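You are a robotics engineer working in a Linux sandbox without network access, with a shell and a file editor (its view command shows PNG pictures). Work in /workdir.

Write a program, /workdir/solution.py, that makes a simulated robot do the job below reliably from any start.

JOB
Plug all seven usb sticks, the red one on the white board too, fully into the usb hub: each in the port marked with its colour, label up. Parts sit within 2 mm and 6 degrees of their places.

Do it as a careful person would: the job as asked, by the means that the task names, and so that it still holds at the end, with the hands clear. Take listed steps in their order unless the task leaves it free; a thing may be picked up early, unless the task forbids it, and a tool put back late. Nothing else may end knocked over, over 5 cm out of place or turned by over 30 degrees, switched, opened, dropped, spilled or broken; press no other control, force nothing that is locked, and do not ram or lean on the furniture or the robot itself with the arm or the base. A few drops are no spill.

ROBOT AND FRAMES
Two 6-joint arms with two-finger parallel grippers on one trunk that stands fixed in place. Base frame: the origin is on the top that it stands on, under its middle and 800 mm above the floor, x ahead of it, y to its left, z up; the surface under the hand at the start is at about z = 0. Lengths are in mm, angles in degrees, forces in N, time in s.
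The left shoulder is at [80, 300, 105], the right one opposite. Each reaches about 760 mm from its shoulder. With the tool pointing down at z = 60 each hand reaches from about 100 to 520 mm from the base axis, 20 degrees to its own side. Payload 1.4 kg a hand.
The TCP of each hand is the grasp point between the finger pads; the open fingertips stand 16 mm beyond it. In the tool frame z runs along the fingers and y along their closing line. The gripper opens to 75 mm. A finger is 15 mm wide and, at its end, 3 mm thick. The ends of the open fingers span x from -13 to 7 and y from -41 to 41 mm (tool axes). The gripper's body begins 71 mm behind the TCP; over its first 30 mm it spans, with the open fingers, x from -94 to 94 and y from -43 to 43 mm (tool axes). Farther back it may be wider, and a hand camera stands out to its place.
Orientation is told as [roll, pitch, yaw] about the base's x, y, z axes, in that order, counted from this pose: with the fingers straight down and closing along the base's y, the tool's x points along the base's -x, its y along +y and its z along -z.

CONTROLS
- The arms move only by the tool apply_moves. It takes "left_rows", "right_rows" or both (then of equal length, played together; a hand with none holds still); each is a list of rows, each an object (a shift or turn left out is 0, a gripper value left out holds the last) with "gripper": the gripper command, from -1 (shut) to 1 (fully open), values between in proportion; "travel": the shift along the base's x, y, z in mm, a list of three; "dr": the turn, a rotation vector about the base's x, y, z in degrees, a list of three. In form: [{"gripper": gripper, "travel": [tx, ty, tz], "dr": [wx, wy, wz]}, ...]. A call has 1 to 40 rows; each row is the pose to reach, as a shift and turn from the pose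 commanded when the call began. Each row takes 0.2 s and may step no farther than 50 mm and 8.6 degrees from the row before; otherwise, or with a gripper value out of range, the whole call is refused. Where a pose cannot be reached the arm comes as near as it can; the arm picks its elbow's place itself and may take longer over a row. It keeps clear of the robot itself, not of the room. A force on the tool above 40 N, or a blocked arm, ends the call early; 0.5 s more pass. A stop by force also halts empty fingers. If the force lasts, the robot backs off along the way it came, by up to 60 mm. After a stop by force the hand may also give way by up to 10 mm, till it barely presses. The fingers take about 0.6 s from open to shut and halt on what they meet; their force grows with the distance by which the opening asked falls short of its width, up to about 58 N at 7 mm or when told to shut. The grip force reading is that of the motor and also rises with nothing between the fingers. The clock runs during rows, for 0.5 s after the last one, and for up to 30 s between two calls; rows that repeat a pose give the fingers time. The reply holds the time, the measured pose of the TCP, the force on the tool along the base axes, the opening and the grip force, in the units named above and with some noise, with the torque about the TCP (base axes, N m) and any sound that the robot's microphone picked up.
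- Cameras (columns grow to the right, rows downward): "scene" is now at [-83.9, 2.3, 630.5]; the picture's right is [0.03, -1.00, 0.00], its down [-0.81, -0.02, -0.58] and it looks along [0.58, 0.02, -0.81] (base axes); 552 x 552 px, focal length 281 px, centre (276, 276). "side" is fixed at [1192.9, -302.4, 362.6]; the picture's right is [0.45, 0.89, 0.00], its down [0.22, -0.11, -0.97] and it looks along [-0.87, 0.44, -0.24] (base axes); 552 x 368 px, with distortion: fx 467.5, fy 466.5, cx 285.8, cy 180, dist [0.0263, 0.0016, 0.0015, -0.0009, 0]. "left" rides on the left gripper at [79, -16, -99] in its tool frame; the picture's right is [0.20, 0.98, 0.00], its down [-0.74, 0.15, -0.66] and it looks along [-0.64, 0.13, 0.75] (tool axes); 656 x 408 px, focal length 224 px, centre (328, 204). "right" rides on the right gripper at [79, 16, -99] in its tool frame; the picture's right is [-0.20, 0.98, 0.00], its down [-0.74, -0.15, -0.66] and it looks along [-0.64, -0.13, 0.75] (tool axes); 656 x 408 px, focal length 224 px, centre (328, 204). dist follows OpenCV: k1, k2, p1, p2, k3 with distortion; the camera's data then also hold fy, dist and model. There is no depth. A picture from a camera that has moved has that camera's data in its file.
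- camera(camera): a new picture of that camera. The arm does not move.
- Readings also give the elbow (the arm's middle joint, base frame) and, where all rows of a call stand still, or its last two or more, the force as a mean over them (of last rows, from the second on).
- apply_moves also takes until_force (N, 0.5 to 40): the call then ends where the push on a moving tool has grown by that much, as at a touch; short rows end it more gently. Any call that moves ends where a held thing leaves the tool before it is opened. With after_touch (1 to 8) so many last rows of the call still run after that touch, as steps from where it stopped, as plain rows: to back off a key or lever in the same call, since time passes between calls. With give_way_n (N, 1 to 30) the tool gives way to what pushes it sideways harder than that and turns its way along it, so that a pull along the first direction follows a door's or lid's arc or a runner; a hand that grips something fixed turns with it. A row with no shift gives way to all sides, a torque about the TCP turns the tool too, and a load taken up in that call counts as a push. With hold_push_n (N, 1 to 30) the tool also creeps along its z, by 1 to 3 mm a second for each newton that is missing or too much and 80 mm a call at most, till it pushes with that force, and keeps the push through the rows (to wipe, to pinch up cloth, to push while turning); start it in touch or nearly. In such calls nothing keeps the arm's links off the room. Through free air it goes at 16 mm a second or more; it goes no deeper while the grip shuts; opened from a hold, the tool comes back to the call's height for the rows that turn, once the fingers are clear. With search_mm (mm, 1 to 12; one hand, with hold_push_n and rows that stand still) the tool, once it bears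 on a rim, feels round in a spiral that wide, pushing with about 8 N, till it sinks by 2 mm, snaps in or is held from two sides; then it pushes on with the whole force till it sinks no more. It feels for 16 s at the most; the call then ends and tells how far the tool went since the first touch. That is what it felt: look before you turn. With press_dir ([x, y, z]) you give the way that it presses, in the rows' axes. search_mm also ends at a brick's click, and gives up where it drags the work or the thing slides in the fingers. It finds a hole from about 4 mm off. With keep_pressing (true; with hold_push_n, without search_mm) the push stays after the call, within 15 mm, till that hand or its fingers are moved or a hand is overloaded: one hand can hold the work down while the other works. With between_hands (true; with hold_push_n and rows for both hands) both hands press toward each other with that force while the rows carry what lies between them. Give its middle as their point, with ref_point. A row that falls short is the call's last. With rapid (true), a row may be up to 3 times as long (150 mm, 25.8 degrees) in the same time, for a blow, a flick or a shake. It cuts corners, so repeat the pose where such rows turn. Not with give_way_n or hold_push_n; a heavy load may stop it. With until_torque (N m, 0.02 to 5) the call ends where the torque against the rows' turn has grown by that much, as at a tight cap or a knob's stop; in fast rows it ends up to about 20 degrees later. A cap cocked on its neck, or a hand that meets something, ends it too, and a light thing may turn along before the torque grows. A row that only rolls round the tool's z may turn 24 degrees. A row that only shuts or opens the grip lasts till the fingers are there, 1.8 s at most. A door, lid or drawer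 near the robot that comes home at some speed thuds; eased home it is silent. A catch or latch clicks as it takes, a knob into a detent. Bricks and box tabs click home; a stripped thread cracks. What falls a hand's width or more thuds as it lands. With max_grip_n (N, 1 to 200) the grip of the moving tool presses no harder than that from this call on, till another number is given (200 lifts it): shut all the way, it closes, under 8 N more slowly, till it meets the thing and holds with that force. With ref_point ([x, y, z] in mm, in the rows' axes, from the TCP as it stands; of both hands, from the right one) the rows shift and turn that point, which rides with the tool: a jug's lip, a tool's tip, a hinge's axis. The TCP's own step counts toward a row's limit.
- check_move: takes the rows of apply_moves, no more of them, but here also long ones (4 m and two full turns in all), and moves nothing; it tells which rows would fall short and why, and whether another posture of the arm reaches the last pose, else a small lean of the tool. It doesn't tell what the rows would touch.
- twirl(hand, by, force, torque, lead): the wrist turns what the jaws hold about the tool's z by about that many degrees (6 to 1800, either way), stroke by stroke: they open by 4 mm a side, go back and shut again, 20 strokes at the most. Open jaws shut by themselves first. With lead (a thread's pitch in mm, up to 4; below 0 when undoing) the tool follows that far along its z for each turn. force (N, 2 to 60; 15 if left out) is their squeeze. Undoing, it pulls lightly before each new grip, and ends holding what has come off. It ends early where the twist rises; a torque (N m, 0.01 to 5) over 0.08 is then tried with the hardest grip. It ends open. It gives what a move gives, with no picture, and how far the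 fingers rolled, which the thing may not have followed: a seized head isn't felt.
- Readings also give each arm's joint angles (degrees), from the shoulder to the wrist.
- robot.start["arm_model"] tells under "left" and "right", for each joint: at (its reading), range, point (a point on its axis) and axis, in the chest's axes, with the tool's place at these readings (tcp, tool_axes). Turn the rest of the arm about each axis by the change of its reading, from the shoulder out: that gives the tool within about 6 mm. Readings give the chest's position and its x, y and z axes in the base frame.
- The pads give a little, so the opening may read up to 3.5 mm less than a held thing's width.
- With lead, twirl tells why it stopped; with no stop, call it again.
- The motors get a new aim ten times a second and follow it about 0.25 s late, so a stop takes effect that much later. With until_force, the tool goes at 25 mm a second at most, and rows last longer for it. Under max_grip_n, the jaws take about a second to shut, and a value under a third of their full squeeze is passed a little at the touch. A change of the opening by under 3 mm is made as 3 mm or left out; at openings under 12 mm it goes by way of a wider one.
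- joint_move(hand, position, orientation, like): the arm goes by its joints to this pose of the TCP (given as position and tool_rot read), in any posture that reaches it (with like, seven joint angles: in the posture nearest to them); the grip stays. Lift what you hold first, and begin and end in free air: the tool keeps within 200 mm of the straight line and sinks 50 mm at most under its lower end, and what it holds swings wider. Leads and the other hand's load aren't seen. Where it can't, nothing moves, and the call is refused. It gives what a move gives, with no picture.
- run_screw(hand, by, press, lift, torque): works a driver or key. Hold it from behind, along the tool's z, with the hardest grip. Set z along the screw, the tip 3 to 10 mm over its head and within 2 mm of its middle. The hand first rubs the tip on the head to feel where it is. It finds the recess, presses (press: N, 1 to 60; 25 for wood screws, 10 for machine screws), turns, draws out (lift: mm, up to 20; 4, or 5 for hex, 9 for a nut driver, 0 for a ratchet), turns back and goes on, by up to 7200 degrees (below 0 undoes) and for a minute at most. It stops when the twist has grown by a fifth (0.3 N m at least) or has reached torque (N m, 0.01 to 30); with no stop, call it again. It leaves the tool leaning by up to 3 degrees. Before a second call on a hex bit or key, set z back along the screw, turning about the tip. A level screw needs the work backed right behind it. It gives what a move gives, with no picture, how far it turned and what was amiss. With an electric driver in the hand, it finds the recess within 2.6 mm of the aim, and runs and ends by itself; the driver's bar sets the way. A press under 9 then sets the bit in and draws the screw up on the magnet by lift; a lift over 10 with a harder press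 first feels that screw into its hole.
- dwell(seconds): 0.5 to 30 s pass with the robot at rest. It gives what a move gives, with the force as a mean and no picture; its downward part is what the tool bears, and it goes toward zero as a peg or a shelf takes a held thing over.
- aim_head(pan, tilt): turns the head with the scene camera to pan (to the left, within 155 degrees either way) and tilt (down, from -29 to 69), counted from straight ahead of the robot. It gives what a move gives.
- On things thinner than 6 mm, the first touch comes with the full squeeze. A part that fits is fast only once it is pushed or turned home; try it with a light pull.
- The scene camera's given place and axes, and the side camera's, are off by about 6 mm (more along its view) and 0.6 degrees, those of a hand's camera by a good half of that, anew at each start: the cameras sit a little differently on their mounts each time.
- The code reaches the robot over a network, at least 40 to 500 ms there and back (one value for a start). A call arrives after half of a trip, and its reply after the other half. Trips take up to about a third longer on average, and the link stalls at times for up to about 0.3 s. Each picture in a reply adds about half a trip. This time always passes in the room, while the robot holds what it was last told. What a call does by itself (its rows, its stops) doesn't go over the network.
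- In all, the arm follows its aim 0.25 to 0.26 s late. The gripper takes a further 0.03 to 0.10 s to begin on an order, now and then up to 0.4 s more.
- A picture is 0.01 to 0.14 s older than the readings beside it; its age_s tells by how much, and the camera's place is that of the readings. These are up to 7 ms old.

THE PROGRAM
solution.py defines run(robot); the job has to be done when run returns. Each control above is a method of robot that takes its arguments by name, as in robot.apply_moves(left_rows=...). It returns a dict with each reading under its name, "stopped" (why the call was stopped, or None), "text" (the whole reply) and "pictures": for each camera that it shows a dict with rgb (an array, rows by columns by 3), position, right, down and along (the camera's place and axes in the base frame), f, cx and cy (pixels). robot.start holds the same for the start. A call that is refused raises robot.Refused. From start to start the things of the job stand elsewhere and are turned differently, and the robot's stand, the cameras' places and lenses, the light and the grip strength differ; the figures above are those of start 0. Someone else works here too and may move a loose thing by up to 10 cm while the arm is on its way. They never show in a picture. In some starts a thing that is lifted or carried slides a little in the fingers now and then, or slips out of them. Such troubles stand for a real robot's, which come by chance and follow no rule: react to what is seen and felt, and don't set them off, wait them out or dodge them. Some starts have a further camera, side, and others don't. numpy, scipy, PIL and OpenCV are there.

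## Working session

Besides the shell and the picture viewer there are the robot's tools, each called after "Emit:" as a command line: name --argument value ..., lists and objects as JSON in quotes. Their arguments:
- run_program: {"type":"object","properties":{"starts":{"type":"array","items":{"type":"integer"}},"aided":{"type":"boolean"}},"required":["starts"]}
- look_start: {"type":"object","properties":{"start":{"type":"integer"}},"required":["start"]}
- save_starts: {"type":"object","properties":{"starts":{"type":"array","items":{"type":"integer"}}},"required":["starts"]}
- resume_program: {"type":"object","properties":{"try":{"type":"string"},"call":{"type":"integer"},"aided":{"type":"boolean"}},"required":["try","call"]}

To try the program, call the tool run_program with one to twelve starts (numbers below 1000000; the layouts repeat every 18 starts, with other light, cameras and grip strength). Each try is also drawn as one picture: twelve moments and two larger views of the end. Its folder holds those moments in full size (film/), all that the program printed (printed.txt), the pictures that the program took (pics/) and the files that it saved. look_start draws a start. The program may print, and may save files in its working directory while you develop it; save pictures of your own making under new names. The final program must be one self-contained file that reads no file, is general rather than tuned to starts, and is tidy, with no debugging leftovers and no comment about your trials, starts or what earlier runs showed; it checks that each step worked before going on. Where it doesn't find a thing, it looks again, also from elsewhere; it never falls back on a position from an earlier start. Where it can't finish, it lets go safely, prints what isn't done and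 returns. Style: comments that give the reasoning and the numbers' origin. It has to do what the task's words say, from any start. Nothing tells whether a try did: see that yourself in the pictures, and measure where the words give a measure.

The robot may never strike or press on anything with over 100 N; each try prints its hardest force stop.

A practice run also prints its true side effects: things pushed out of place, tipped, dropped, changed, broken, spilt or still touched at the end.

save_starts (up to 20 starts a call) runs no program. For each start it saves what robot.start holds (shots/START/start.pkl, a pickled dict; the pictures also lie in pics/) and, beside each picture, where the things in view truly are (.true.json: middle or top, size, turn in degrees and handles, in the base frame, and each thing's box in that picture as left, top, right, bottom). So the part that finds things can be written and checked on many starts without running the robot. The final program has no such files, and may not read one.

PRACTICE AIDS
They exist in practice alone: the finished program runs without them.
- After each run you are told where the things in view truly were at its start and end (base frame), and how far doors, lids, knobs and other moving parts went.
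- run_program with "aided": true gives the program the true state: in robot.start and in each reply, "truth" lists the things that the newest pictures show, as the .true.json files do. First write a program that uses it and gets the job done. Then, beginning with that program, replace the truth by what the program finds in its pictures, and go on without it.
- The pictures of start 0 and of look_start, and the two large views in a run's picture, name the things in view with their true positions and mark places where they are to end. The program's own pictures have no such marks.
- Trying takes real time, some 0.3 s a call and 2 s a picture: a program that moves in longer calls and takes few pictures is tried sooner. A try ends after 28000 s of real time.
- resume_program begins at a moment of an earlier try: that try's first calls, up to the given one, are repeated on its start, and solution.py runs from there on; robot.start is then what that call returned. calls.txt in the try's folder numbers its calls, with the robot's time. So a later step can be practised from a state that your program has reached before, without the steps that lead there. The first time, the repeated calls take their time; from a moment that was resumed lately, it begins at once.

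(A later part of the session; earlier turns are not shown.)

```bash
cd /workdir; ls; ls dev runs
```

```text
dev
montage.py
pics
runs
shots
solution.py
start0
dev:
h.py
hub0.py
hub1.py
kin0.py
mont.py
p0.py
p1.py
p2.py
t_stickgeo.py

runs:
002_start0
003_start0
004_start0
```

```bash
cd /workdir; cat dev/p0.py dev/p1.py dev/p2.py
```

```text
"""Plugs seven usb sticks into the ports of their colour."""
import cv2
import numpy as np
from scipy.optimize import least_squares
from scipy.spatial.transform import Rotation
from scipy.special import ndtr

COLOURS = ("red", "white", "green", "orange", "black", "yellow", "blue")
# Print colours as sRGB, read off the labels and scaled so that white is 1.
TINT = {"red": (0.88, 0.12, 0.12), "white": (1.0, 1.0, 1.0), "green": (0.13, 0.58, 0.22),
        "orange": (0.98, 0.47, 0.11), "black": (0.15, 0.15, 0.16), "yellow": (0.98, 0.77, 0.12),
        "blue": (0.13, 0.29, 0.77)}

# Hub frame: on the table under the middle port, x into the hub, z up. All sizes come from
# a bundle adjustment of hand camera pictures.
PORT_PITCH = 46.0
PORT_Z = 23.0
HUB_SIZE = (51.0, 320.0, 46.0)

# Stick frame: middle of the body's front face, x toward the plug, z toward the label.
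BODY_LENGTH = 45.0
BODY_HALF_WIDTH = 10.0
BODY_HALF_HEIGHT = 4.3
PLUG_LENGTH = 12.0

# One finger in the tool frame as (x, distance outward from its pad, z), measured in pictures
# that one hand took of the other. It is a thin blade that widens toward -x like a wedge.
TIP = np.array([2.0, 0.0, 14.0])
BLADE = np.array([(7, 0, 14), (7, 2.5, 14), (-3, 0, 14), (-3, 2.5, 14),
                  (8, 0, -13), (8, 5.5, -13), (-27, 0, -13), (-27, 3, -13)], float)
SHANK = np.array([(8, 0, -13), (8, 5.5, -13), (-27, 0, -13), (-27, 3, -13), (10, 23, -55),
                  (10, 23, -78), (10, 0, -78), (-50, 0, -38), (-50, 12, -50), (-75, 0, -78)], float)


# ---------------------------------------------------------------------------- geometry

FINGERS_DOWN = np.diag([-1.0, 1.0, -1.0])


def frame(position=(0, 0, 0), roll=0.0, pitch=0.0, yaw=0.0):
    T = np.eye(4)
    T[:3, :3] = Rotation.from_euler("xyz", (roll, pitch, yaw), degrees=True).as_matrix()
    T[:3, 3] = position
    return T


def tool_frame(position, roll=0.0, pitch=0.0, yaw=0.0):
    T = frame(position, roll, pitch, yaw)
    T[:3, :3] = T[:3, :3] @ FINGERS_DOWN
    return T


def inv(T):
    out = np.eye(4)
    out[:3, :3] = T[:3, :3].T
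    out[:3, 3] = -T[:3, :3].T @ T[:3, 3]
    return out


def carry(T, points):
    return np.asarray(points, float) @ T[:3, :3].T + T[:3, 3]


def nudge(x):
    """The frame for a shift (mm) and a rotation vector (degrees)."""
    T = np.eye(4)
    T[:3, :3] = cv2.Rodrigues(np.radians(np.asarray(x[3:6], float)))[0]
    T[:3, 3] = x[:3]
    return T


def turn_of(R):
    return Rotation.from_matrix(R[:3, :3]).as_rotvec(degrees=True)


def offset(T):
    """The inverse of nudge."""
    return np.r_[T[:3, 3], turn_of(T)]


def gap(goal, now):
    """Shift and turn along the base axes that lead from one pose to another."""
    return np.r_[goal[:3, 3] - now[:3, 3], turn_of(goal[:3, :3] @ now[:3, :3].T)]


def heading(T):
    return float(np.degrees(np.arctan2(T[1, 0], T[0, 0])))


def wrap(angle):
    return (angle + 180.0) % 360.0 - 180.0


def raised(T, dz):
    return frame((0, 0, dz)) @ T


def fingers(shape, opening):
    """The corners of a finger part for both fingers, in the tool frame."""
    half = shape + (0, opening / 2, 0)
    return half, half * (1, -1, 1)


class Chain:
    """An arm's joints, from the model that the robot gives at the start."""

    def __init__(self, model, chest):
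        self.used = [i for i, axis in enumerate(model["axis"]) if np.any(axis)]
        self.at = np.array(model["at"])[self.used]
        self.limits = np.array(model["range"])[self.used]
        axes = np.array(model["axis"])[self.used]
        self.axes = axes / np.linalg.norm(axes, axis=1, keepdims=True)
        self.points = np.array(model["point"])[self.used] + chest
        self.tool = frame(np.array(model["tcp"]) + chest)
        self.tool[:3, :3] = Rotation.from_matrix(np.array(model["tool_axes"]).T).as_matrix()
        self.cross = np.array([np.cross(np.eye(3), axis) for axis in self.axes])
        self.foot = self.points[0, :2]

    def forward(self, q):
        """The tool's pose, and a point and the direction of each joint's axis."""
        T = np.eye(4)
        points, axes = np.empty((6, 3)), np.empty((6, 3))
        for i, angle in enumerate(np.radians(q - self.at)):
            points[i] = T[:3, :3] @ self.points[i] + T[:3, 3]
            axes[i] = T[:3, :3] @ self.axes[i]
            K = self.cross[i]
            step = np.eye(4)
            step[:3, :3] += np.sin(angle) * K + (1 - np.cos(angle)) * K @ K
            step[:3, 3] = self.points[i] - step[:3, :3] @ self.points[i]
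            T = T @ step
        return T @ self.tool, points, axes

    def jacobian(self, q):
        """The tool's pose, and its shift (mm) and turn (degrees) for a degree of each joint."""
        T, points, axes = self.forward(q)
        return T, np.vstack([np.radians(np.cross(axes, T[:3, 3] - points)).T, axes.T])

    def solve(self, T):
        """Joint angles for a tool pose, or None; the joints' limits are not applied."""
        wrist = carry(T, (-44, 0, -170))[:2] - self.foot
        bearing = np.degrees(np.arctan2(wrist[1], wrist[0]))
        q = self.at.copy()
        q[0] = bearing * self.axes[0, 2]
        q[5] = wrap(heading(T) + 180 - bearing) * np.sign(self.axes[5, 2])
        weight = np.array([1, 1, 1, 4, 4, 4])
        for _ in range(25):
            now, J = self.jacobian(q)
            miss = gap(T, now) * weight
            if np.abs(miss).max() < 0.05:
                return q
            J = J * weight[:, None]
            step = np.linalg.solve(J.T @ J + 0.02 * np.eye(6), J.T @ miss)
            q += step * min(1.0, 25 / np.abs(step).max())
        return None

    def slack(self, q):
        """How many degrees the tightest joint is from its limit."""
        return -90.0 if q is None else min((q - self.limits[:, 0]).min(), (self.limits[:, 1] - q).min())

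    def weight_torques(self, q):
        """Torques (N m) of the links' weights, with masses (kg) usual for an arm of this size."""
        _, points, axes = self.forward(q)
        lumps = ((1, (points[1] + points[2]) / 2, 1.5), (2, (points[2] + points[3]) / 2, 1.0),
                 (3, points[4], 0.45), (5, points[5], 0.9))
        torques = np.zeros(6)
        for last, centre, mass in lumps:
            arm = (centre - points[:last + 1]) / 1000
            torques[:last + 1] += 9.81 * mass * (axes[:last + 1, 1] * arm[:, 0] - axes[:last + 1, 0] * arm[:, 1])
        return torques


# ---------------------------------------------------------------------------- pictures

BLUR = 0.6  # px; the width of an edge in a sharp picture


def camera_pose(picture):
    T = frame(picture["position"])
    axes = np.c_[picture["right"], picture["down"], picture["along"]]
    T[:3, :3] = Rotation.from_matrix(axes).as_matrix()
    return T


class View:
    """A picture, the pose of its camera and the pixels that the gripper covers."""

    def __init__(self, picture, pose):
        self.rgb = np.asarray(picture["rgb"], np.float32)
        self.f = picture["f"]
        self.centre = np.array([picture["cx"], picture["cy"]]) - 0.5
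        self.pose = pose
        self.hidden = np.zeros(self.rgb.shape[:2], np.uint8)

    def project(self, T, points):
        """Pixels of points in a frame whose pose in the camera's frame is T."""
        q = carry(T, points)
        return q[..., :2] / np.maximum(q[..., 2:], 5.0) * self.f + self.centre

    def pixels(self, points):
        return self.project(inv(self.pose), points)

    def rays(self, box):
        u, v = np.meshgrid(np.arange(box[0], box[2]), np.arange(box[1], box[3]))
        return np.stack([(u - self.centre[0]) / self.f, (v - self.centre[1]) / self.f,
                         np.ones(u.shape)], -1)

    def box_round(self, uv, margin=0):
        """The box round some pixels, cut to the picture, or None if little of it is left."""
        low = np.maximum(np.floor(uv.min(0)) - margin, 0).astype(int)
        high = np.minimum(np.ceil(uv.max(0)) + margin + 1, self.hidden.shape[::-1]).astype(int)
        return (*low, *high) if (high - low).min() > 4 else None

    def hide(self, T, corners, margin):
        hull = cv2.convexHull(np.round(self.project(T, corners)).astype(np.int32))
        cv2.fillConvexPoly(self.hidden, hull, 1)
        cv2.polylines(self.hidden, [hull], True, 1, 2 * margin)

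    def flatten(self, z, x_range, y_range, step):
        """The picture laid onto a level plane (rows along x), and where that is valid."""
        x, y = np.meshgrid(np.arange(*x_range, step), np.arange(*y_range, step), indexing="ij")
        uv = self.pixels(np.stack([x, y, np.full(x.shape, z)], -1)).astype(np.float32)
        image = cv2.remap(self.rgb, uv, None, cv2.INTER_LINEAR, borderMode=cv2.BORDER_REPLICATE)
        return image, cv2.remap(1 - self.hidden, uv, None, cv2.INTER_NEAREST) > 0


def cut(image, box):
    return image[box[1]:box[3], box[0]:box[2]]


def on_plane(T, rays, axis, level):
    """Where rays meet a plane of the frame whose pose in the camera's frame is T."""
    back = inv(T)
    d = rays @ back[:3, :3].T
    reach = (level - back[axis, 3]) / np.where(np.abs(d[..., axis]) < 1e-4, 1e-4, d[..., axis])
    return back[:3, 3] + d * np.abs(reach)[..., None]


def cover(distance, blur):
    """How much of each pixel a shape covers, given the signed distance from its outline."""
    slope = np.hypot(*np.gradient(distance))
    return ndtr(-distance / (np.maximum(slope, 1e-3) * blur))


def rounded_box(x, y, half_x, half_y, radius):
    qx, qy = np.abs(x) - half_x + radius, np.abs(y) - half_y + radius
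    return np.hypot(np.maximum(qx, 0), np.maximum(qy, 0)) + np.minimum(np.maximum(qx, qy), 0) - radius


def match_layers(patches, T, spread, prior, rounds):
    """Moves the pose T until drawn layers explain the picture's patches best.

    A patch is (pixel colours, draw), where draw(T) gives one column per layer. The layers'
    colours are solved anew at each step, so light and colour cast do not matter. spread
    (mm, degrees) says how far T may be from the pose prior. Returns the pose, its information
    matrix, and each patch's layer colours and misfit.
    """
    stiffness = np.diag(1 / np.asarray(spread, float) ** 2)
    weights = [np.ones((len(colours), 1)) for colours, _ in patches]
    for _ in range(rounds):
        information, pull, results = np.zeros((6, 6)), np.zeros(6), []
        for k, (colours, draw) in enumerate(patches):
            layers = draw(T)
            for _ in range(2):
                weighted = layers * weights[k]
                solver = np.linalg.solve(weighted.T @ layers + 1e-3 * np.eye(layers.shape[1]), weighted.T)
                paint = solver @ colours
                rest = colours - layers @ paint
                size = np.sqrt((rest ** 2).mean(1, keepdims=True))
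                noise = 1.5 * np.median(size) + 0.02 * colours.std(0).mean() + 0.3
                weights[k] = 1 / (1 + (size / (3 * noise)) ** 2)
            J = []
            for step in 0.02 * np.eye(6):
                change = (draw(T @ nudge(step)) - layers) @ paint / 0.02
                J.append((change - layers @ (solver @ change)).ravel())
            J = np.array(J)
            # Neighbouring pixels and the three channels err together: count one in 30.
            trusted = J * np.repeat(weights[k][:, 0], 3) / (30 * noise ** 2)
            information += trusted @ J.T
            pull += trusted @ rest.ravel()
            results.append((paint, np.sqrt((rest ** 2).mean() / (colours.var(0).mean() + 1e-6))))
        step = np.linalg.solve(information + stiffness, pull - stiffness @ offset(inv(prior) @ T))
        T = T @ nudge(step)
        if np.abs(step).max() < 0.02:
            break
    return T, information, results


# ---------------------------------------------------------------------------- the hub

class Mark:
    """A printed rectangle with a white rim on the hub's front (normal 0) or top (normal 2)."""

    def __init__(self, centre, normal, half, rim, tint, text):
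        self.centre, self.normal, self.half = np.array(centre, float), normal, np.array(half)
        self.rim, self.tint, self.text = rim, np.array(tint), text

    def local(self, T, rays):
        hit = on_plane(T, rays, self.normal, self.centre[self.normal]) - self.centre
        return hit[..., 1], hit[..., 2 - self.normal]

    def layers(self, T, rays):
        a, b = self.local(T, rays)
        blur_a, blur_b = (np.hypot(*np.gradient(c)) * BLUR for c in (a, b))
        shapes = [(ndtr((ha - a) / blur_a) - ndtr((-ha - a) / blur_a))
                  * (ndtr((hb - b) / blur_b) - ndtr((-hb - b) / blur_b))
                  for ha, hb in (self.half, self.half - self.rim)]
        return np.stack([np.ones(a.shape), *shapes, a / 20], -1)

    def window(self, view, T):
        """Box, rays and mask of the pixels round the rim; None if they are mostly unseen."""
        corners = np.zeros((4, 3))
        corners[:, [1, 2 - self.normal]] = np.array([(1, 1), (1, -1), (-1, -1), (-1, 1)]) * (self.half + 1.9)
        corners += self.centre
        sight = inv(T)[:3, 3] - self.centre
        facing = sight[self.normal] * (self.normal - 1) / np.linalg.norm(sight)
        uv = view.project(T, corners)
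        box = view.box_round(uv)
        if facing < 0.2 or box is None or uv.min() < 0 or (uv >= view.hidden.shape[::-1]).any():
            return None
        rays = view.rays(box)
        a, b = np.abs(self.local(T, rays))
        mask = (a < self.half[0] + 1.9) & (b < self.half[1] + 1.9)
        mask &= (a > self.half[0] - self.rim - 1.6) | (b > self.text)
        seen = mask & (cut(view.hidden, box) == 0)
        return (box, rays, seen) if seen.sum() > max(40, 0.7 * mask.sum()) else None


def port_y(colour, order):
    return (3 - order.index(colour)) * PORT_PITCH


def hub_marks(order):
    marks = []
    for colour in order:
        y = port_y(colour, order)
        marks += [Mark((-0.1, y, PORT_Z), 0, (7.24, 3.6), 1.45, (0, 0, 0), -1),
                  Mark((0, y, PORT_Z + 14.0), 0, (17.95, 6.16), 1.29, TINT[colour], 3.6),
                  Mark((14.26, y, PORT_Z + 23.15), 2, (18.14, 9.95), 1.7, TINT[colour], 6.0)]
    return marks


def mark_scores(view, T, mark, radius):
    """The correlation of a drawn mark with the picture, for shifts up to radius."""
    window = mark.window(view, T)
    if window is None:
        return None
    box, rays, mask = window
    # The hub's grey is about half as bright as the white rims.
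    drawn = mark.layers(T, rays)[..., :3] @ np.array([np.full(3, 0.5), np.full(3, 0.5), mark.tint - 1])
    padded = cv2.copyMakeBorder(view.rgb, *[radius] * 4, cv2.BORDER_REPLICATE)
    area = cut(padded, np.array(box) + (0, 0, 2 * radius, 2 * radius))
    scores = cv2.matchTemplate(area, drawn.astype(np.float32), cv2.TM_CCOEFF_NORMED,
                               mask=mask.astype(np.float32))
    return np.clip(np.nan_to_num(scores, posinf=0, neginf=0), 0, 1)


def fit_hub(view, T, marks, radius):
    """The hub's pose in the camera's frame and its information matrix, or None.

    T is a guess that is good to radius pixels. The marks first vote for a common shift and
    turn of the picture, then each finds its own place, and last all rims are fitted at once.
    """
    for radius in (radius, 3):
        found = [(mark, scores) for mark in marks for scores in [mark_scores(view, T, mark, radius)]
                 if scores is not None]
        if len(found) < 4:
            return None
        centres = np.array([mark.centre for mark, _ in found])
        uv = view.project(T, centres)
        across = (uv - uv.mean(0))[:, ::-1] * (-1, 1)
        widened = [cv2.dilate(scores, np.ones((5, 5))) ** 3 for _, scores in found]
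        best = (-1.0, None)
        for twist in np.linspace(-1, 1, 9) * radius / 400:
            for zoom in np.linspace(-1, 1, 5) * radius / 400:
                shifts = twist * across + zoom * (uv - uv.mean(0))
                votes = sum(cv2.warpAffine(w, np.c_[np.eye(2), -shift], w.shape) for w, shift in zip(widened, shifts))
                if votes.max() > best[0]:
                    best = (votes.max(), shifts + cv2.minMaxLoc(votes)[3])
        good, places = [], []
        for k, ((_, scores), expected) in enumerate(zip(found, best[1])):
            v, u = np.indices(scores.shape)
            _, peak, _, at = cv2.minMaxLoc(scores * (np.hypot(u - expected[0], v - expected[1]) < 4.5))
            if peak > 0.6:
                good.append(k)
                places.append(uv[k] + at - radius)
        if len(good) < 4:
            return None
        middle = frame(centres[good].mean(0))

        def misses(x):
            moved = T @ middle @ nudge(x) @ inv(middle)
            return np.r_[(view.project(moved, centres[good]) - places).ravel(), x / (10, 10, 10, 2, 2, 2)]

        T = T @ middle @ nudge(least_squares(misses, np.zeros(6), loss="soft_l1").x) @ inv(middle)
    patches = []
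    for k in good:
        window = found[k][0].window(view, T)
        if window is not None:
            box, rays, mask = window
            patches.append((cut(view.rgb, box)[mask], lambda P, m=found[k][0], r=rays, s=mask: m.layers(P, r)[s]))
    for _ in range(2):
        if len(patches) < 4:
            return None
        T, information, results = match_layers(patches, T, (10, 10, 10, 2, 2, 2), T, 4)
        patches = [patch for patch, (_, misfit) in zip(patches, results) if misfit < 0.5]
    return (T, information) if len(patches) >= 4 else None
```

```bash
cd /workdir; cat dev/h.py; cat dev/t_stickgeo.py; cat dev/kin0.py; cat dev/mont.py
```

```text
import numpy as np, pickle
from scipy.spatial.transform import Rotation as Rot
R0=np.diag([-1.,1.,-1.])
def rpy2R(r): return Rot.from_euler('xyz',r,degrees=True).as_matrix()@R0
def R2rpy(R): return Rot.from_matrix(R@R0.T).as_euler('xyz',degrees=True)
class H:
    def __init__(s,robot):
        s.r=robot; s.last=robot.start; s.log=[('start',{},robot.start)]
    def call(s,name,tag='',**k):
        o=getattr(s.r,name)(**k)
        s.log.append((name+':'+tag,k,o))
        if 'left_position' in o: s.last=o
        return o
    def pose(s,h): return np.array(s.last[h+'_position']),rpy2R(s.last[h+'_tool_rot'])
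    def rows(s,d,w,g=None,step=30,astep=7,hold=0):
        d=np.array(d,float);w=np.array(w,float)
        n=int(max(1,np.ceil(np.linalg.norm(d)/step),np.ceil(np.linalg.norm(w)/astep)))
        R=[dict(travel=list(map(float,d*(i+1)/n)),dr=list(map(float,w*(i+1)/n))) for i in range(n)]
        R+= [dict(R[-1]) for _ in range(hold)]
        if g is not None:
            for r in R: r['gripper']=g
        return R
    def rel(s,h,d=(0,0,0),w=(0,0,0),g=None,step=30,hold=0,tag='',**k):
        o=s.call('apply_moves',tag,**{h+'_rows':s.rows(d,w,g,step,hold=hold)},**k)
        s.show(h,o,tag); return o
    def show(s,h,o,tag=''):
        print(tag,h,'t',o['t'],o[h+'_position'],o[h+'_tool_rot'],'F',o[h+'_force'],'w',o[h+'_grip_width'],o[h+'_grasp_force'],'q',o[h+'_joint angles'],o['stopped'],list(o.get('pictures',{})))
    def go(s,h,p,rpy,g=None,n=1,tag='',**k):
        for i in range(n):
            P,R=s.pose(h)
            w=Rot.from_matrix(rpy2R(rpy)@R.T).as_rotvec(degrees=True)
            o=s.rel(h,np.array(p)-P,w,g,tag=tag,**k)
        return o
    def cam(s,c,tag=''): return s.call('camera',tag,camera=c)
    def save(s): pickle.dump(s.log,open('log.pkl','wb'))
# bundle adjustment of the stick's drawing
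import pickle,sys,json
for p in('p0','p1','p2'):exec(open(f'/workdir/dev/{p}.py').read())
G=dict(L=45,hw=10,hb=4.3,rt=8.5,rf=2.5,e=1.0,xl=-16,ll=13,lw=7,xh=-40,rh=1.3,pl=12,pw=6,ph=2.25,xp=6.2,yp=3,hx=.9,hy=1.1,blur=.6)
def layers(T,rays,g,k=1):
    a=on_plane(T,rays,2,0);s=on_plane(T,rays,2,1)-a;b=g['blur']*k
    def at(z):h=a+s*z;return h[...,0],h[...,1]
    def body(z):
        x,y=at(z);return rounded_box(x+g['L']/2,y,g['L']/2,g['hw'],np.where(x<-g['L']/2,g['rt'],g['rf']))
    def plug(z):
        x,y=at(z);return rounded_box(x-g['pl']/2,y,g['pl']/2,g['pw'],.3)
    hb,e=g['hb'],g['e']
    top=body(hb)+e;up=np.minimum(np.minimum(top,body(hb-e)),body(g['ph']));al=np.minimum(np.minimum(up,body(0)),np.minimum(body(e-hb),body(-hb)+e))
    pt=plug(g['ph']);pa=np.minimum(np.minimum(pt,plug(0)),plug(-g['ph']))
    cu=cover(up,b);cp=cover(pa,b)*(1-cu);cb=cu+(cover(al,b)-cu)*(1-cover(pa,b));ct=cover(top,b)
    x,y=at(hb);lab=rounded_box(x-g['xl'],y,g['ll'],g['lw'],1.2);hole=np.hypot(x-g['xh'],y)-g['rh']
    px,py=at(g['ph']);ph=rounded_box(px-g['xp'],abs(py)-g['yp'],g['hx'],g['hy'],.3)
    bg=1-cb-cp;u,v=(x+16)/30,y/15;out=np.minimum(al,pa)
    Ls=[bg,bg*u,bg*v,bg*u*u,bg*u*v,bg*v*v,bg*np.exp(-np.maximum(out,0)/2),cb-ct,(cb-ct)*u,(cb-ct)*v,ct,ct*u,cover(lab,b),cover(hole,b),cp,cover(pt,b)*(1-cu),cover(ph,b)*(1-cu)]
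    return np.stack(Ls,-1),(out<4)&(lab>-1.5)
L=pickle.load(open('runs/004_start0/log.pkl','rb'))
pics=[o['pictures']['right'] for n,k,o in L if n=='camera:stick']
tr=[(270,-193,118),(402,-118,74),(169,-187,-55),(476,-218,109)]
data=[];vis=[]
for k,p in enumerate(pics):
    V=View(p,camera_pose(p));x,y,yw=tr[k//4];S=frame((x,y,4.3),0,0,yw)@frame((16.5,0,0));T=inv(V.pose)@S
    tint=np.array(TINT[('green','orange','blue','yellow')[k//4]]);c=V.rgb/(V.rgb.sum(2,keepdims=True)+1);m=np.linalg.norm(c-tint/tint.sum(),axis=2)<.13
    uv=V.project(T,[(-24,0,2)])[0];vv,uu=np.nonzero(m);n=np.hypot(uu-uv[0],vv-uv[1])<45;d=(np.array([uu[n].mean(),vv[n].mean()])-uv)/V.f*T[2,3];T[:2,3]+=d
    T0=T
    for kk in(6,3,1.5,1):
        box=V.box_round(V.project(T,[(a,b,c) for a in(-50,17) for b in(-15,15) for c in(-5,5)]));r=V.rays(box);mask=layers(T,r,G)[1]
        im=cv2.GaussianBlur(V.rgb,(0,0),.6*np.sqrt(kk*kk-1)) if kk>1 else V.rgb
        T,inf,res=match_layers([(cut(im,box)[mask],lambda P:layers(P,r,G,kk)[0][mask])],T,(10,10,10,3,3,5),T0,8)
    data.append([cut(im,box)[mask].astype(float),r,mask,T,box,V]);print(round(res[0][1],2),end=' ')
keys=[k for k in G if k not in('L','ph')]
for it in range(8):
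    H=np.eye(len(keys))*1e-3;bb=np.zeros(len(keys));back=[];tot=[]
    for I,r,mask,T,*_ in data:
        B=layers(T,r,G)[0][mask];S=np.linalg.pinv(B);c=S@I;rest=(I-B@c);sc=I.std(0).mean();tot.append(rest.std()/sc);J=[]
        for s in .02*np.eye(6):J.append(layers(T@nudge(s),r,G)[0][mask])
        for k in keys:J.append(layers(T,r,{**G,k:G[k]+.02})[0][mask])
        J=np.array([((d:=(j-B)@c/.02)-B@(S@d)).ravel() for j in J])/sc;rest=rest.ravel()/sc;w=1/(1+(rest/.3)**2)
        A=(J*w)@J.T;g=(J*w)@rest;Ai=np.linalg.inv(A[:6,:6]);H+=A[6:,6:]-A[6:,:6]@Ai@A[:6,6:];bb+=g[6:]-A[6:,:6]@Ai@g[:6];back.append((Ai,A[:6,6:],g[:6]))
    d=np.linalg.solve(H,bb)
    for k,v in zip(keys,d):G[k]+=v
    for D,(Ai,A,g) in zip(data,back):D[3]=D[3]@nudge(Ai@(g-A@d))
print('\n',np.mean(tot).round(3),{k:round(float(v),2) for k,v in G.items()})
for I,r,mask,T,box,V in data:
    W=V.pose@T;print(carry(W,(-16.5,0,0)).round(1),Rotation.from_matrix(W[:3,:3]).as_euler('xyz',degrees=True).round(1))
import pickle,numpy as np,sys
sys.path.insert(0,'/workdir/dev')
from h import *
from scipy.optimize import least_squares
cams,reads,rep=pickle.load(open('/tmp/cams1.pkl','rb'))
M=pickle.load(open('shots/0/start.pkl','rb'))['arm_model']['left']
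J=[0,1,3,4,5,6]
def fk(q):
    R=np.eye(3);t=np.array([0,0,105.]);P=[];A=[]
    for j,a in zip(J,q):
        ax=np.array(M['axis'][j]);ax/=np.linalg.norm(ax);pt=np.array(M['point'][j])
        P.append(R@pt+t);A.append(R@ax)
        Q=Rot.from_rotvec(ax*(a-M['at'][j]),degrees=True).as_matrix();t=t+R@(pt-Q@pt);R=R@Q
    return R@np.array(M['tool_axes']).T,R@M['tcp']+t,np.array(P),np.array(A)
for o in reads[:4]:
    R,p,_,_=fk(np.array(o['left_joint angles'])[J]);print((p-o['left_position']).round(2),Rot.from_matrix(R@rpy2R(o['left_tool_rot']).T).as_rotvec(degrees=True).round(2))
def grav(P,A,p):
    m=[(1,(P[1]+P[2])/2,1.5),(2,(P[2]+P[3])/2,1.0),(3,P[4],.45),(5,P[5],.9)]
    return np.array([sum(A[i]@np.cross(c-P[i],[0,0,-9.81e-3*k]) for l,c,k in m if l>=i) for i in range(6)])
def model(x,o,Rp,sag):
    q=np.array(o['left_joint angles'])[J];R,p,P,A=fk(q)
    R2,p2,_,_=fk(q+x[:6]+(grav(P,A,p)*np.r_[0,x[17:21],0] if sag else 0))
    Rc,pc=Rp;D=R2@R.T
    return D@Rc@Rot.from_rotvec(x[9:12],degrees=True).as_matrix(),p2+D@(pc-p)+R2@x[6:9]
for sag in(0,1):
    def res(x):
        r=[];Hh=Rot.from_euler('z',x[15],degrees=True).as_matrix()
        for (R,p),o,Rp in zip(cams,reads,rep):
            R1,p1=model(x,o,Rp,sag);r+=[(Hh@p*(1+x[16]/100)+x[12:15]+[270,123,0]-p1)/.3,Rot.from_matrix(Hh@R@R1.T).as_rotvec(degrees=True)/.1]
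        return np.concatenate(r+[x[:6]/2,x[6:9]/2.5,x[9:12]/.3,x[12:16]/[10,10,3,2],x[16:17]/3,x[17:]/1])
    s=least_squares(res,np.zeros(21));x=s.x;sd=np.sqrt(np.diag(np.linalg.inv(s.jac.T@s.jac)))
    print('q',x[:6].round(2),sd[:6].round(2),'\ncam',x[6:12].round(2),'hub',x[12:17].round(2),sd[12:17].round(2),'sag',x[17:].round(2),sd[17:].round(2));print((s.fun[:72].reshape(-1,6)*([.3]*3+[.1]*3)).std(0).round(2))
import sys,cv2,numpy as np
# usage: mont.py out cols scale files...
out,cols,sc=sys.argv[1],int(sys.argv[2]),float(sys.argv[3])
ims=[]
for f in sys.argv[4:]:
    i=cv2.imread(f); i=cv2.resize(i,None,fx=sc,fy=sc,interpolation=cv2.INTER_CUBIC if sc>1 else cv2.INTER_AREA)
    cv2.putText(i,f.split('/')[-1][:-4],(3,14),0,0.5,(0,255,255),1); ims.append(i)
H=max(i.shape[0] for i in ims);W=max(i.shape[1] for i in ims)
ims=[np.pad(i,((0,H-i.shape[0]),(0,W-i.shape[1]),(0,0))) for i in ims]
while len(ims)%cols: ims.append(ims[0]*0)
cv2.imwrite(out,np.vstack([np.hstack(ims[i:i+cols]) for i in range(0,len(ims),cols)]))
```

View /workdir/start0/pics/000_scene.png

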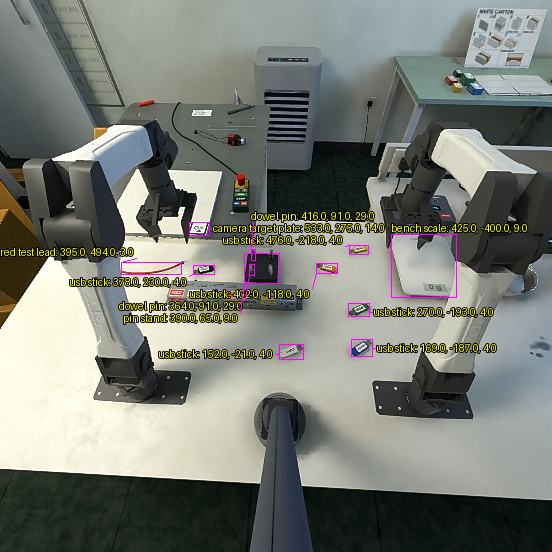

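View /workdir/start0/pics/000_left.png

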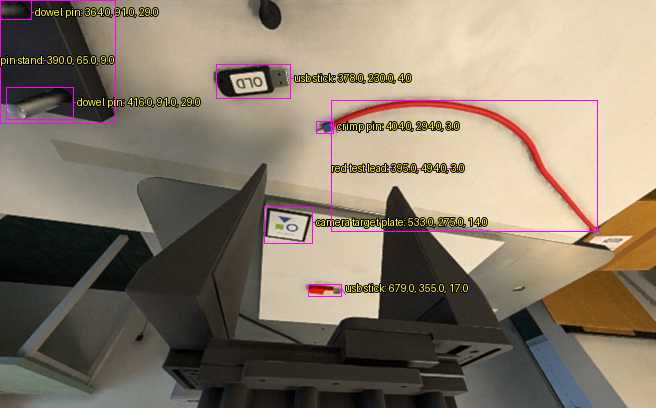

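```bash
cd /workdir; ls runs/004_start0 runs/004_start0/pics shots/1 shots/1/pics; cat shots/1/pics/000_scene.true.json | head -c 3000; cat solution.py | tail -40
```

```text
runs/004_start0:
calls.txt
film
film.png
log.pkl
pics
printed.txt
reach.txt
solution.py

runs/004_start0/pics:
000_left.json
000_left.png
000_right.json
000_right.png
000_scene.json
000_scene.png
000_side.json
000_side.png
104_right.json
104_right.png
106_right.json
106_right.png
108_right.json
108_right.png
111_right.json
111_right.png
113_right.json
113_right.png
115_right.json
115_right.png
118_right.json
118_right.png
120_right.json
120_right.png
124_right.json
124_right.png
126_right.json
126_right.png
129_right.json
129_right.png
131_right.json
131_right.png
135_right.json
135_right.png
137_right.json
137_right.png
140_right.json
140_right.png
142_right.json
142_right.png

shots/1:
pics
start.pkl

shots/1/pics:
000_left.json
000_left.png
000_left.true.json
000_right.json
000_right.png
000_right.true.json
000_scene.json
000_scene.png
000_scene.true.json
000_side.json
000_side.png
000_side.true.json
{"time_s": 0.0, "things": [{"name": "usb stick", "centre": [605.0, 405.0, 17.0], "size": [57.0, 20.0, 9.0], "yaw": -91.0, "tilt": 0, "foot_top_z": [13.0, 21.0]}, {"name": "usb stick", "centre": [387.0, 324.0, 4.0], "size": [57.0, 20.0, 9.0], "yaw": 91.0, "tilt": 0, "foot_top_z": [0.0, 9.0], "box": [182, 249, 200, 255]}, {"name": "usb stick", "centre": [257.0, -89.0, 4.0], "size": [57.0, 20.0, 9.0], "yaw": 80.0, "tilt": 0, "foot_top_z": [0.0, 9.0], "box": [302, 285, 321, 294]}, {"name": "usb stick", "centre": [313.0, -28.0, 4.0], "size": [57.0, 20.0, 9.0], "yaw": 69.0, "tilt": 0, "foot_top_z": [0.0, 9.0], "box": [284, 269, 301, 279]}, {"name": "usb stick", "centre": [277.0, -186.0, 4.0], "size": [57.0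, 20.0, 9.0], "yaw": -177.0, "tilt": 0, "foot_top_z": [0.0, 9.0], "box": [338, 278, 347, 294]}, {"name": "usb stick", "centre": [411.0, 19.0, 4.0], "size": [57.0, 20.0, 9.0], "yaw": -180.0, "tilt": 0, "foot_top_z": [0.0, 9.0], "box": [276, 243, 282, 257]}, {"name": "usb stick", "centre": [367.0, -160.0, 4.0], "size": [57.0, 20.0, 9.0], "yaw": 84.0, "tilt": 0, "foot_top_z": [0.0, 9.0], "box": [323, 259, 340, 266]}, {"name": "camera target plate", "centre": [456.0, 332.0, 14.0], "size": [54.0, 54.0, 2.0], "yaw": -93.0, "tilt": 0, "foot_top_z": [13.0, 14.0], "box": [183, 229, 202, 242]}, {"name": "bench scale", "centre": [375.0, -350.0, 9.0], "size": [170.0, 220.0, 18.0], "yaw": -90.0, "tilt": 0, "foot_top_z": [0.0, 18.0], "box": [359, 235, 420, 290]}, {"name": "crimp pin", "centre": [354.0, 344.0, 3.0], "size": [16.0, 8.0, 6.0], "yaw": -59.0, "tilt": 0, "foot_top_z": [0.0, 6.0]}, {"name": "copier power key", "centre": [540.0, -316.0, 46.0], "handles": [[540.0, -316.0, 48.0]], "moves": "slides", "axis": [0.0, 0.0, -1.0], "now": -0.0, "shut_open": [0.0, 2.0]}, {"name": "copier copy key", "centre": [540.0, -360.0, 46.0], "handles": [[540.0, -360.0, 48.0]], "moves": "slides", "axis": [0.0, 0.0, -1.0], "now": -0.0, "shut_open": [0.0, 2.0], "box": [381, 216, 390, 220]}, {"name": "dowel pin", "centre": [366.0, 141.0, 29.0], "size": [10.0, 10.0, 50.0], "yaw": -90.0, "tilt": 0, "foot_top_z": [4.0, 54.0]}, {"name": "bench scale tare button", "centre": [289.0, -405.0, 19.0], "handles": [[289.0, -405.0, 21.0]], "moves": "slides", "axis": [0.0, 0.0, -1.0], "now": -0.0, "shut_open": [0.0, 2.0]}, {"name": "dowel pin", "centre": [314.0, 141.0, 29.0], "size": [10.0, 10.0, 50.0], "yaw": -90.0, "tilt": 0, "foot_top_z": [4.0, 54.0]}, {"name": "pin stand", "centre": [340.0, 115.0, 9.0], "size":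 [90.0, 90.0, 18.0], "yaw": -90.0, "tilt": 0, "foot_top_z": [0.0, 18.0], "box": [234, 252, 264, 278]}]}    def go(s,h,p,rpy,g=None,n=1,tag='',**k):
        for i in range(n):
            P,R=s.pose(h)
            w=Rot.from_matrix(rpy2R(rpy)@R.T).as_rotvec(degrees=True)
            o=s.rel(h,np.array(p)-P,w,g,tag=tag,**k)
        return o
    def cam(s,c,tag=''): return s.call('camera',tag,camera=c)
    def save(s): pickle.dump(s.log,open('log.pkl','wb'))
import re
def run(robot):
    h=H(robot)
    def chk(hand,poses):
        P,R=h.pose(hand)
        rows=[dict(travel=list(map(float,np.array(p)-P)),dr=list(map(float,Rot.from_matrix(rpy2R(r)@R.T).as_rotvec(degrees=True)))) for p,r in poses]
        return robot.check_move(**{hand+'_rows':rows})['text']
    try:
        h.go('left',[330,200,120],[0,0,0],g=-0.45)
        h.go('right',[330,-250,120],[0,0,0],g=-0.45)
        out=open('reach.txt','w')
        for hand,ys in(('left',(345,322,311,300,265,219,173,127,80,35,-10,-60,-120)),('right',(-120,-70,-20,30,80,130))):
            for y in ys:
                s=[]
                for pitch in(-20,-10,0,10,20):
                    t=chk(hand,[((280,y,35),(0,pitch,0)),((60,y,35),(0,pitch,0))])
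                    out.write(f'{hand} {y} {pitch} {t}\n')
                    m=re.search(r'row 2: ([^;]*); short by ([\d.]+) mm and ([\d.]+)',t)
                    s.append(('!' if 'row 1' in t else '')+(f'{60+float(m[2]):.0f}/{float(m[3]):.0f}{m[1][-4:]}' if m else 'ok'))
                print(hand,y,s)
        out.close()
        for (x,y,yaw) in((270,-193,118),(402,-118,74),(169,-187,-55),(476,-218,109)):
            for z,p,dy,back in((70,0,0,0),(50,-20,0,0),(50,0,-35,-30),(60,-20,30,-10)):
                yw=yaw+dy
                P=[x-back*np.cos(np.radians(yw)),y-back*np.sin(np.radians(yw)),z]
                r=h.call('apply_moves',right_rows=h.rows(np.array(P)-h.pose('right')[0],Rot.from_matrix(rpy2R([0,p,yw])@h.pose('right')[1].T).as_rotvec(degrees=True),g=1)) if abs(yw-h.last['right_tool_rot'][2])<100 else None
                if r is None:
                    for mid in(30,yw):
                        h.call('apply_moves',right_rows=h.rows(np.array(P)+[0,0,20]-h.pose('right')[0],Rot.from_matrix(rpy2R([0,p,mid])@h.pose('right')[1].T).as_rotvec(degrees=True),g=1))
                h.cam('right','stick')
    finally:
        h.save()
```

```bash
cd /workdir; python3 dev/mont.py /tmp/m.png 4 0.5 $(ls runs/004_start0/pics/1*_right.png)
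```

```text
(no output)
```

View /tmp/m.png

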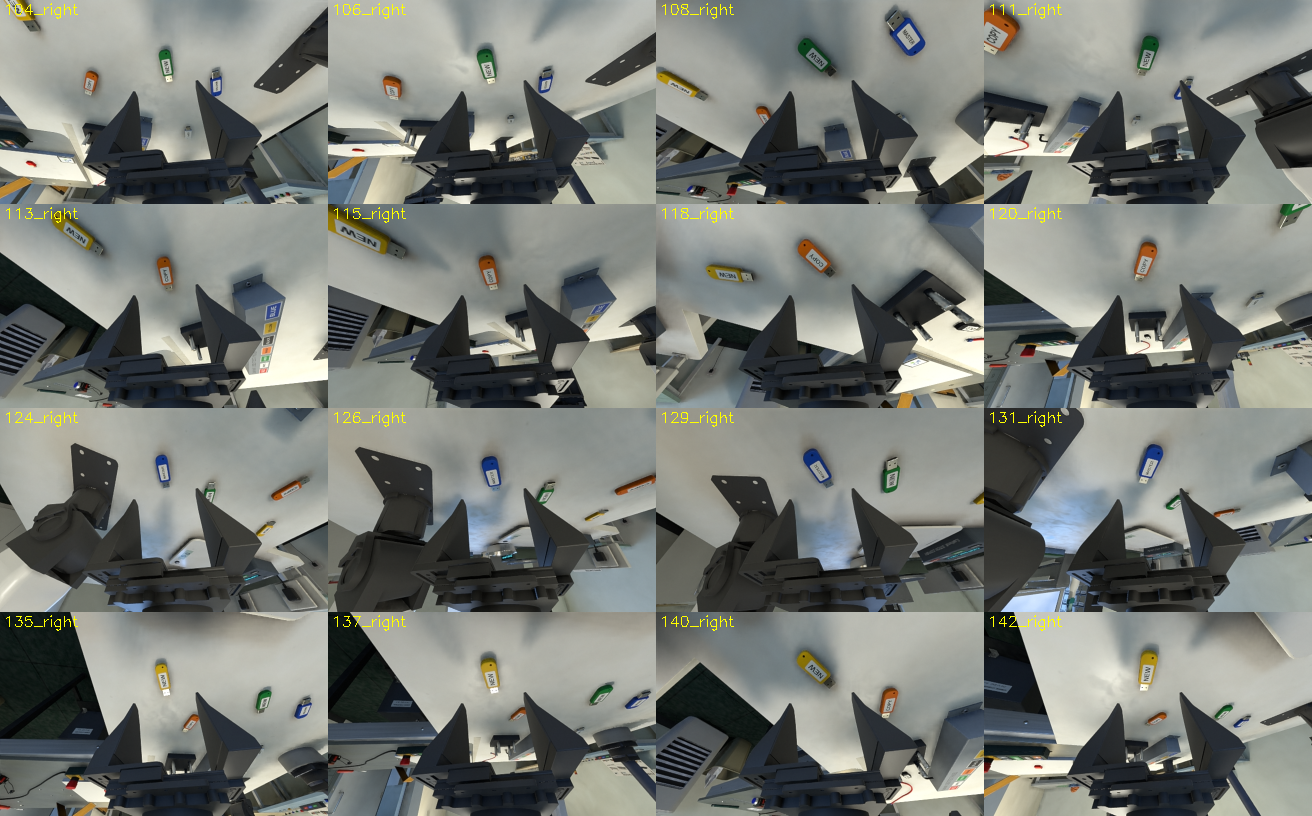

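```bash
cd /workdir; cat > /tmp/z.py <<'E'
import cv2,numpy as np
it=[('108',(490,62)),('108',(320,112)),('106',(316,130)),('115',(80,60)),('118',(320,108)),('140',(320,112)),('126',(326,128)),('142',(326,118))]
o=[]
for n,(u,v) in it:
    i=cv2.imread(f'runs/004_start0/pics/{n}_right.png');i=cv2.copyMakeBorder(i,60,60,60,60,0)
    o.append(cv2.resize(i[v+60-55:v+60+55,u+60-55:u+60+55],None,fx=4,fy=4,interpolation=cv2.INTER_CUBIC))
cv2.imwrite('/tmp/m.png',np.vstack([np.hstack(o[:4]),np.hstack(o[4:])]))
E
python3 /tmp/z.py
```

```text
(no output)
```

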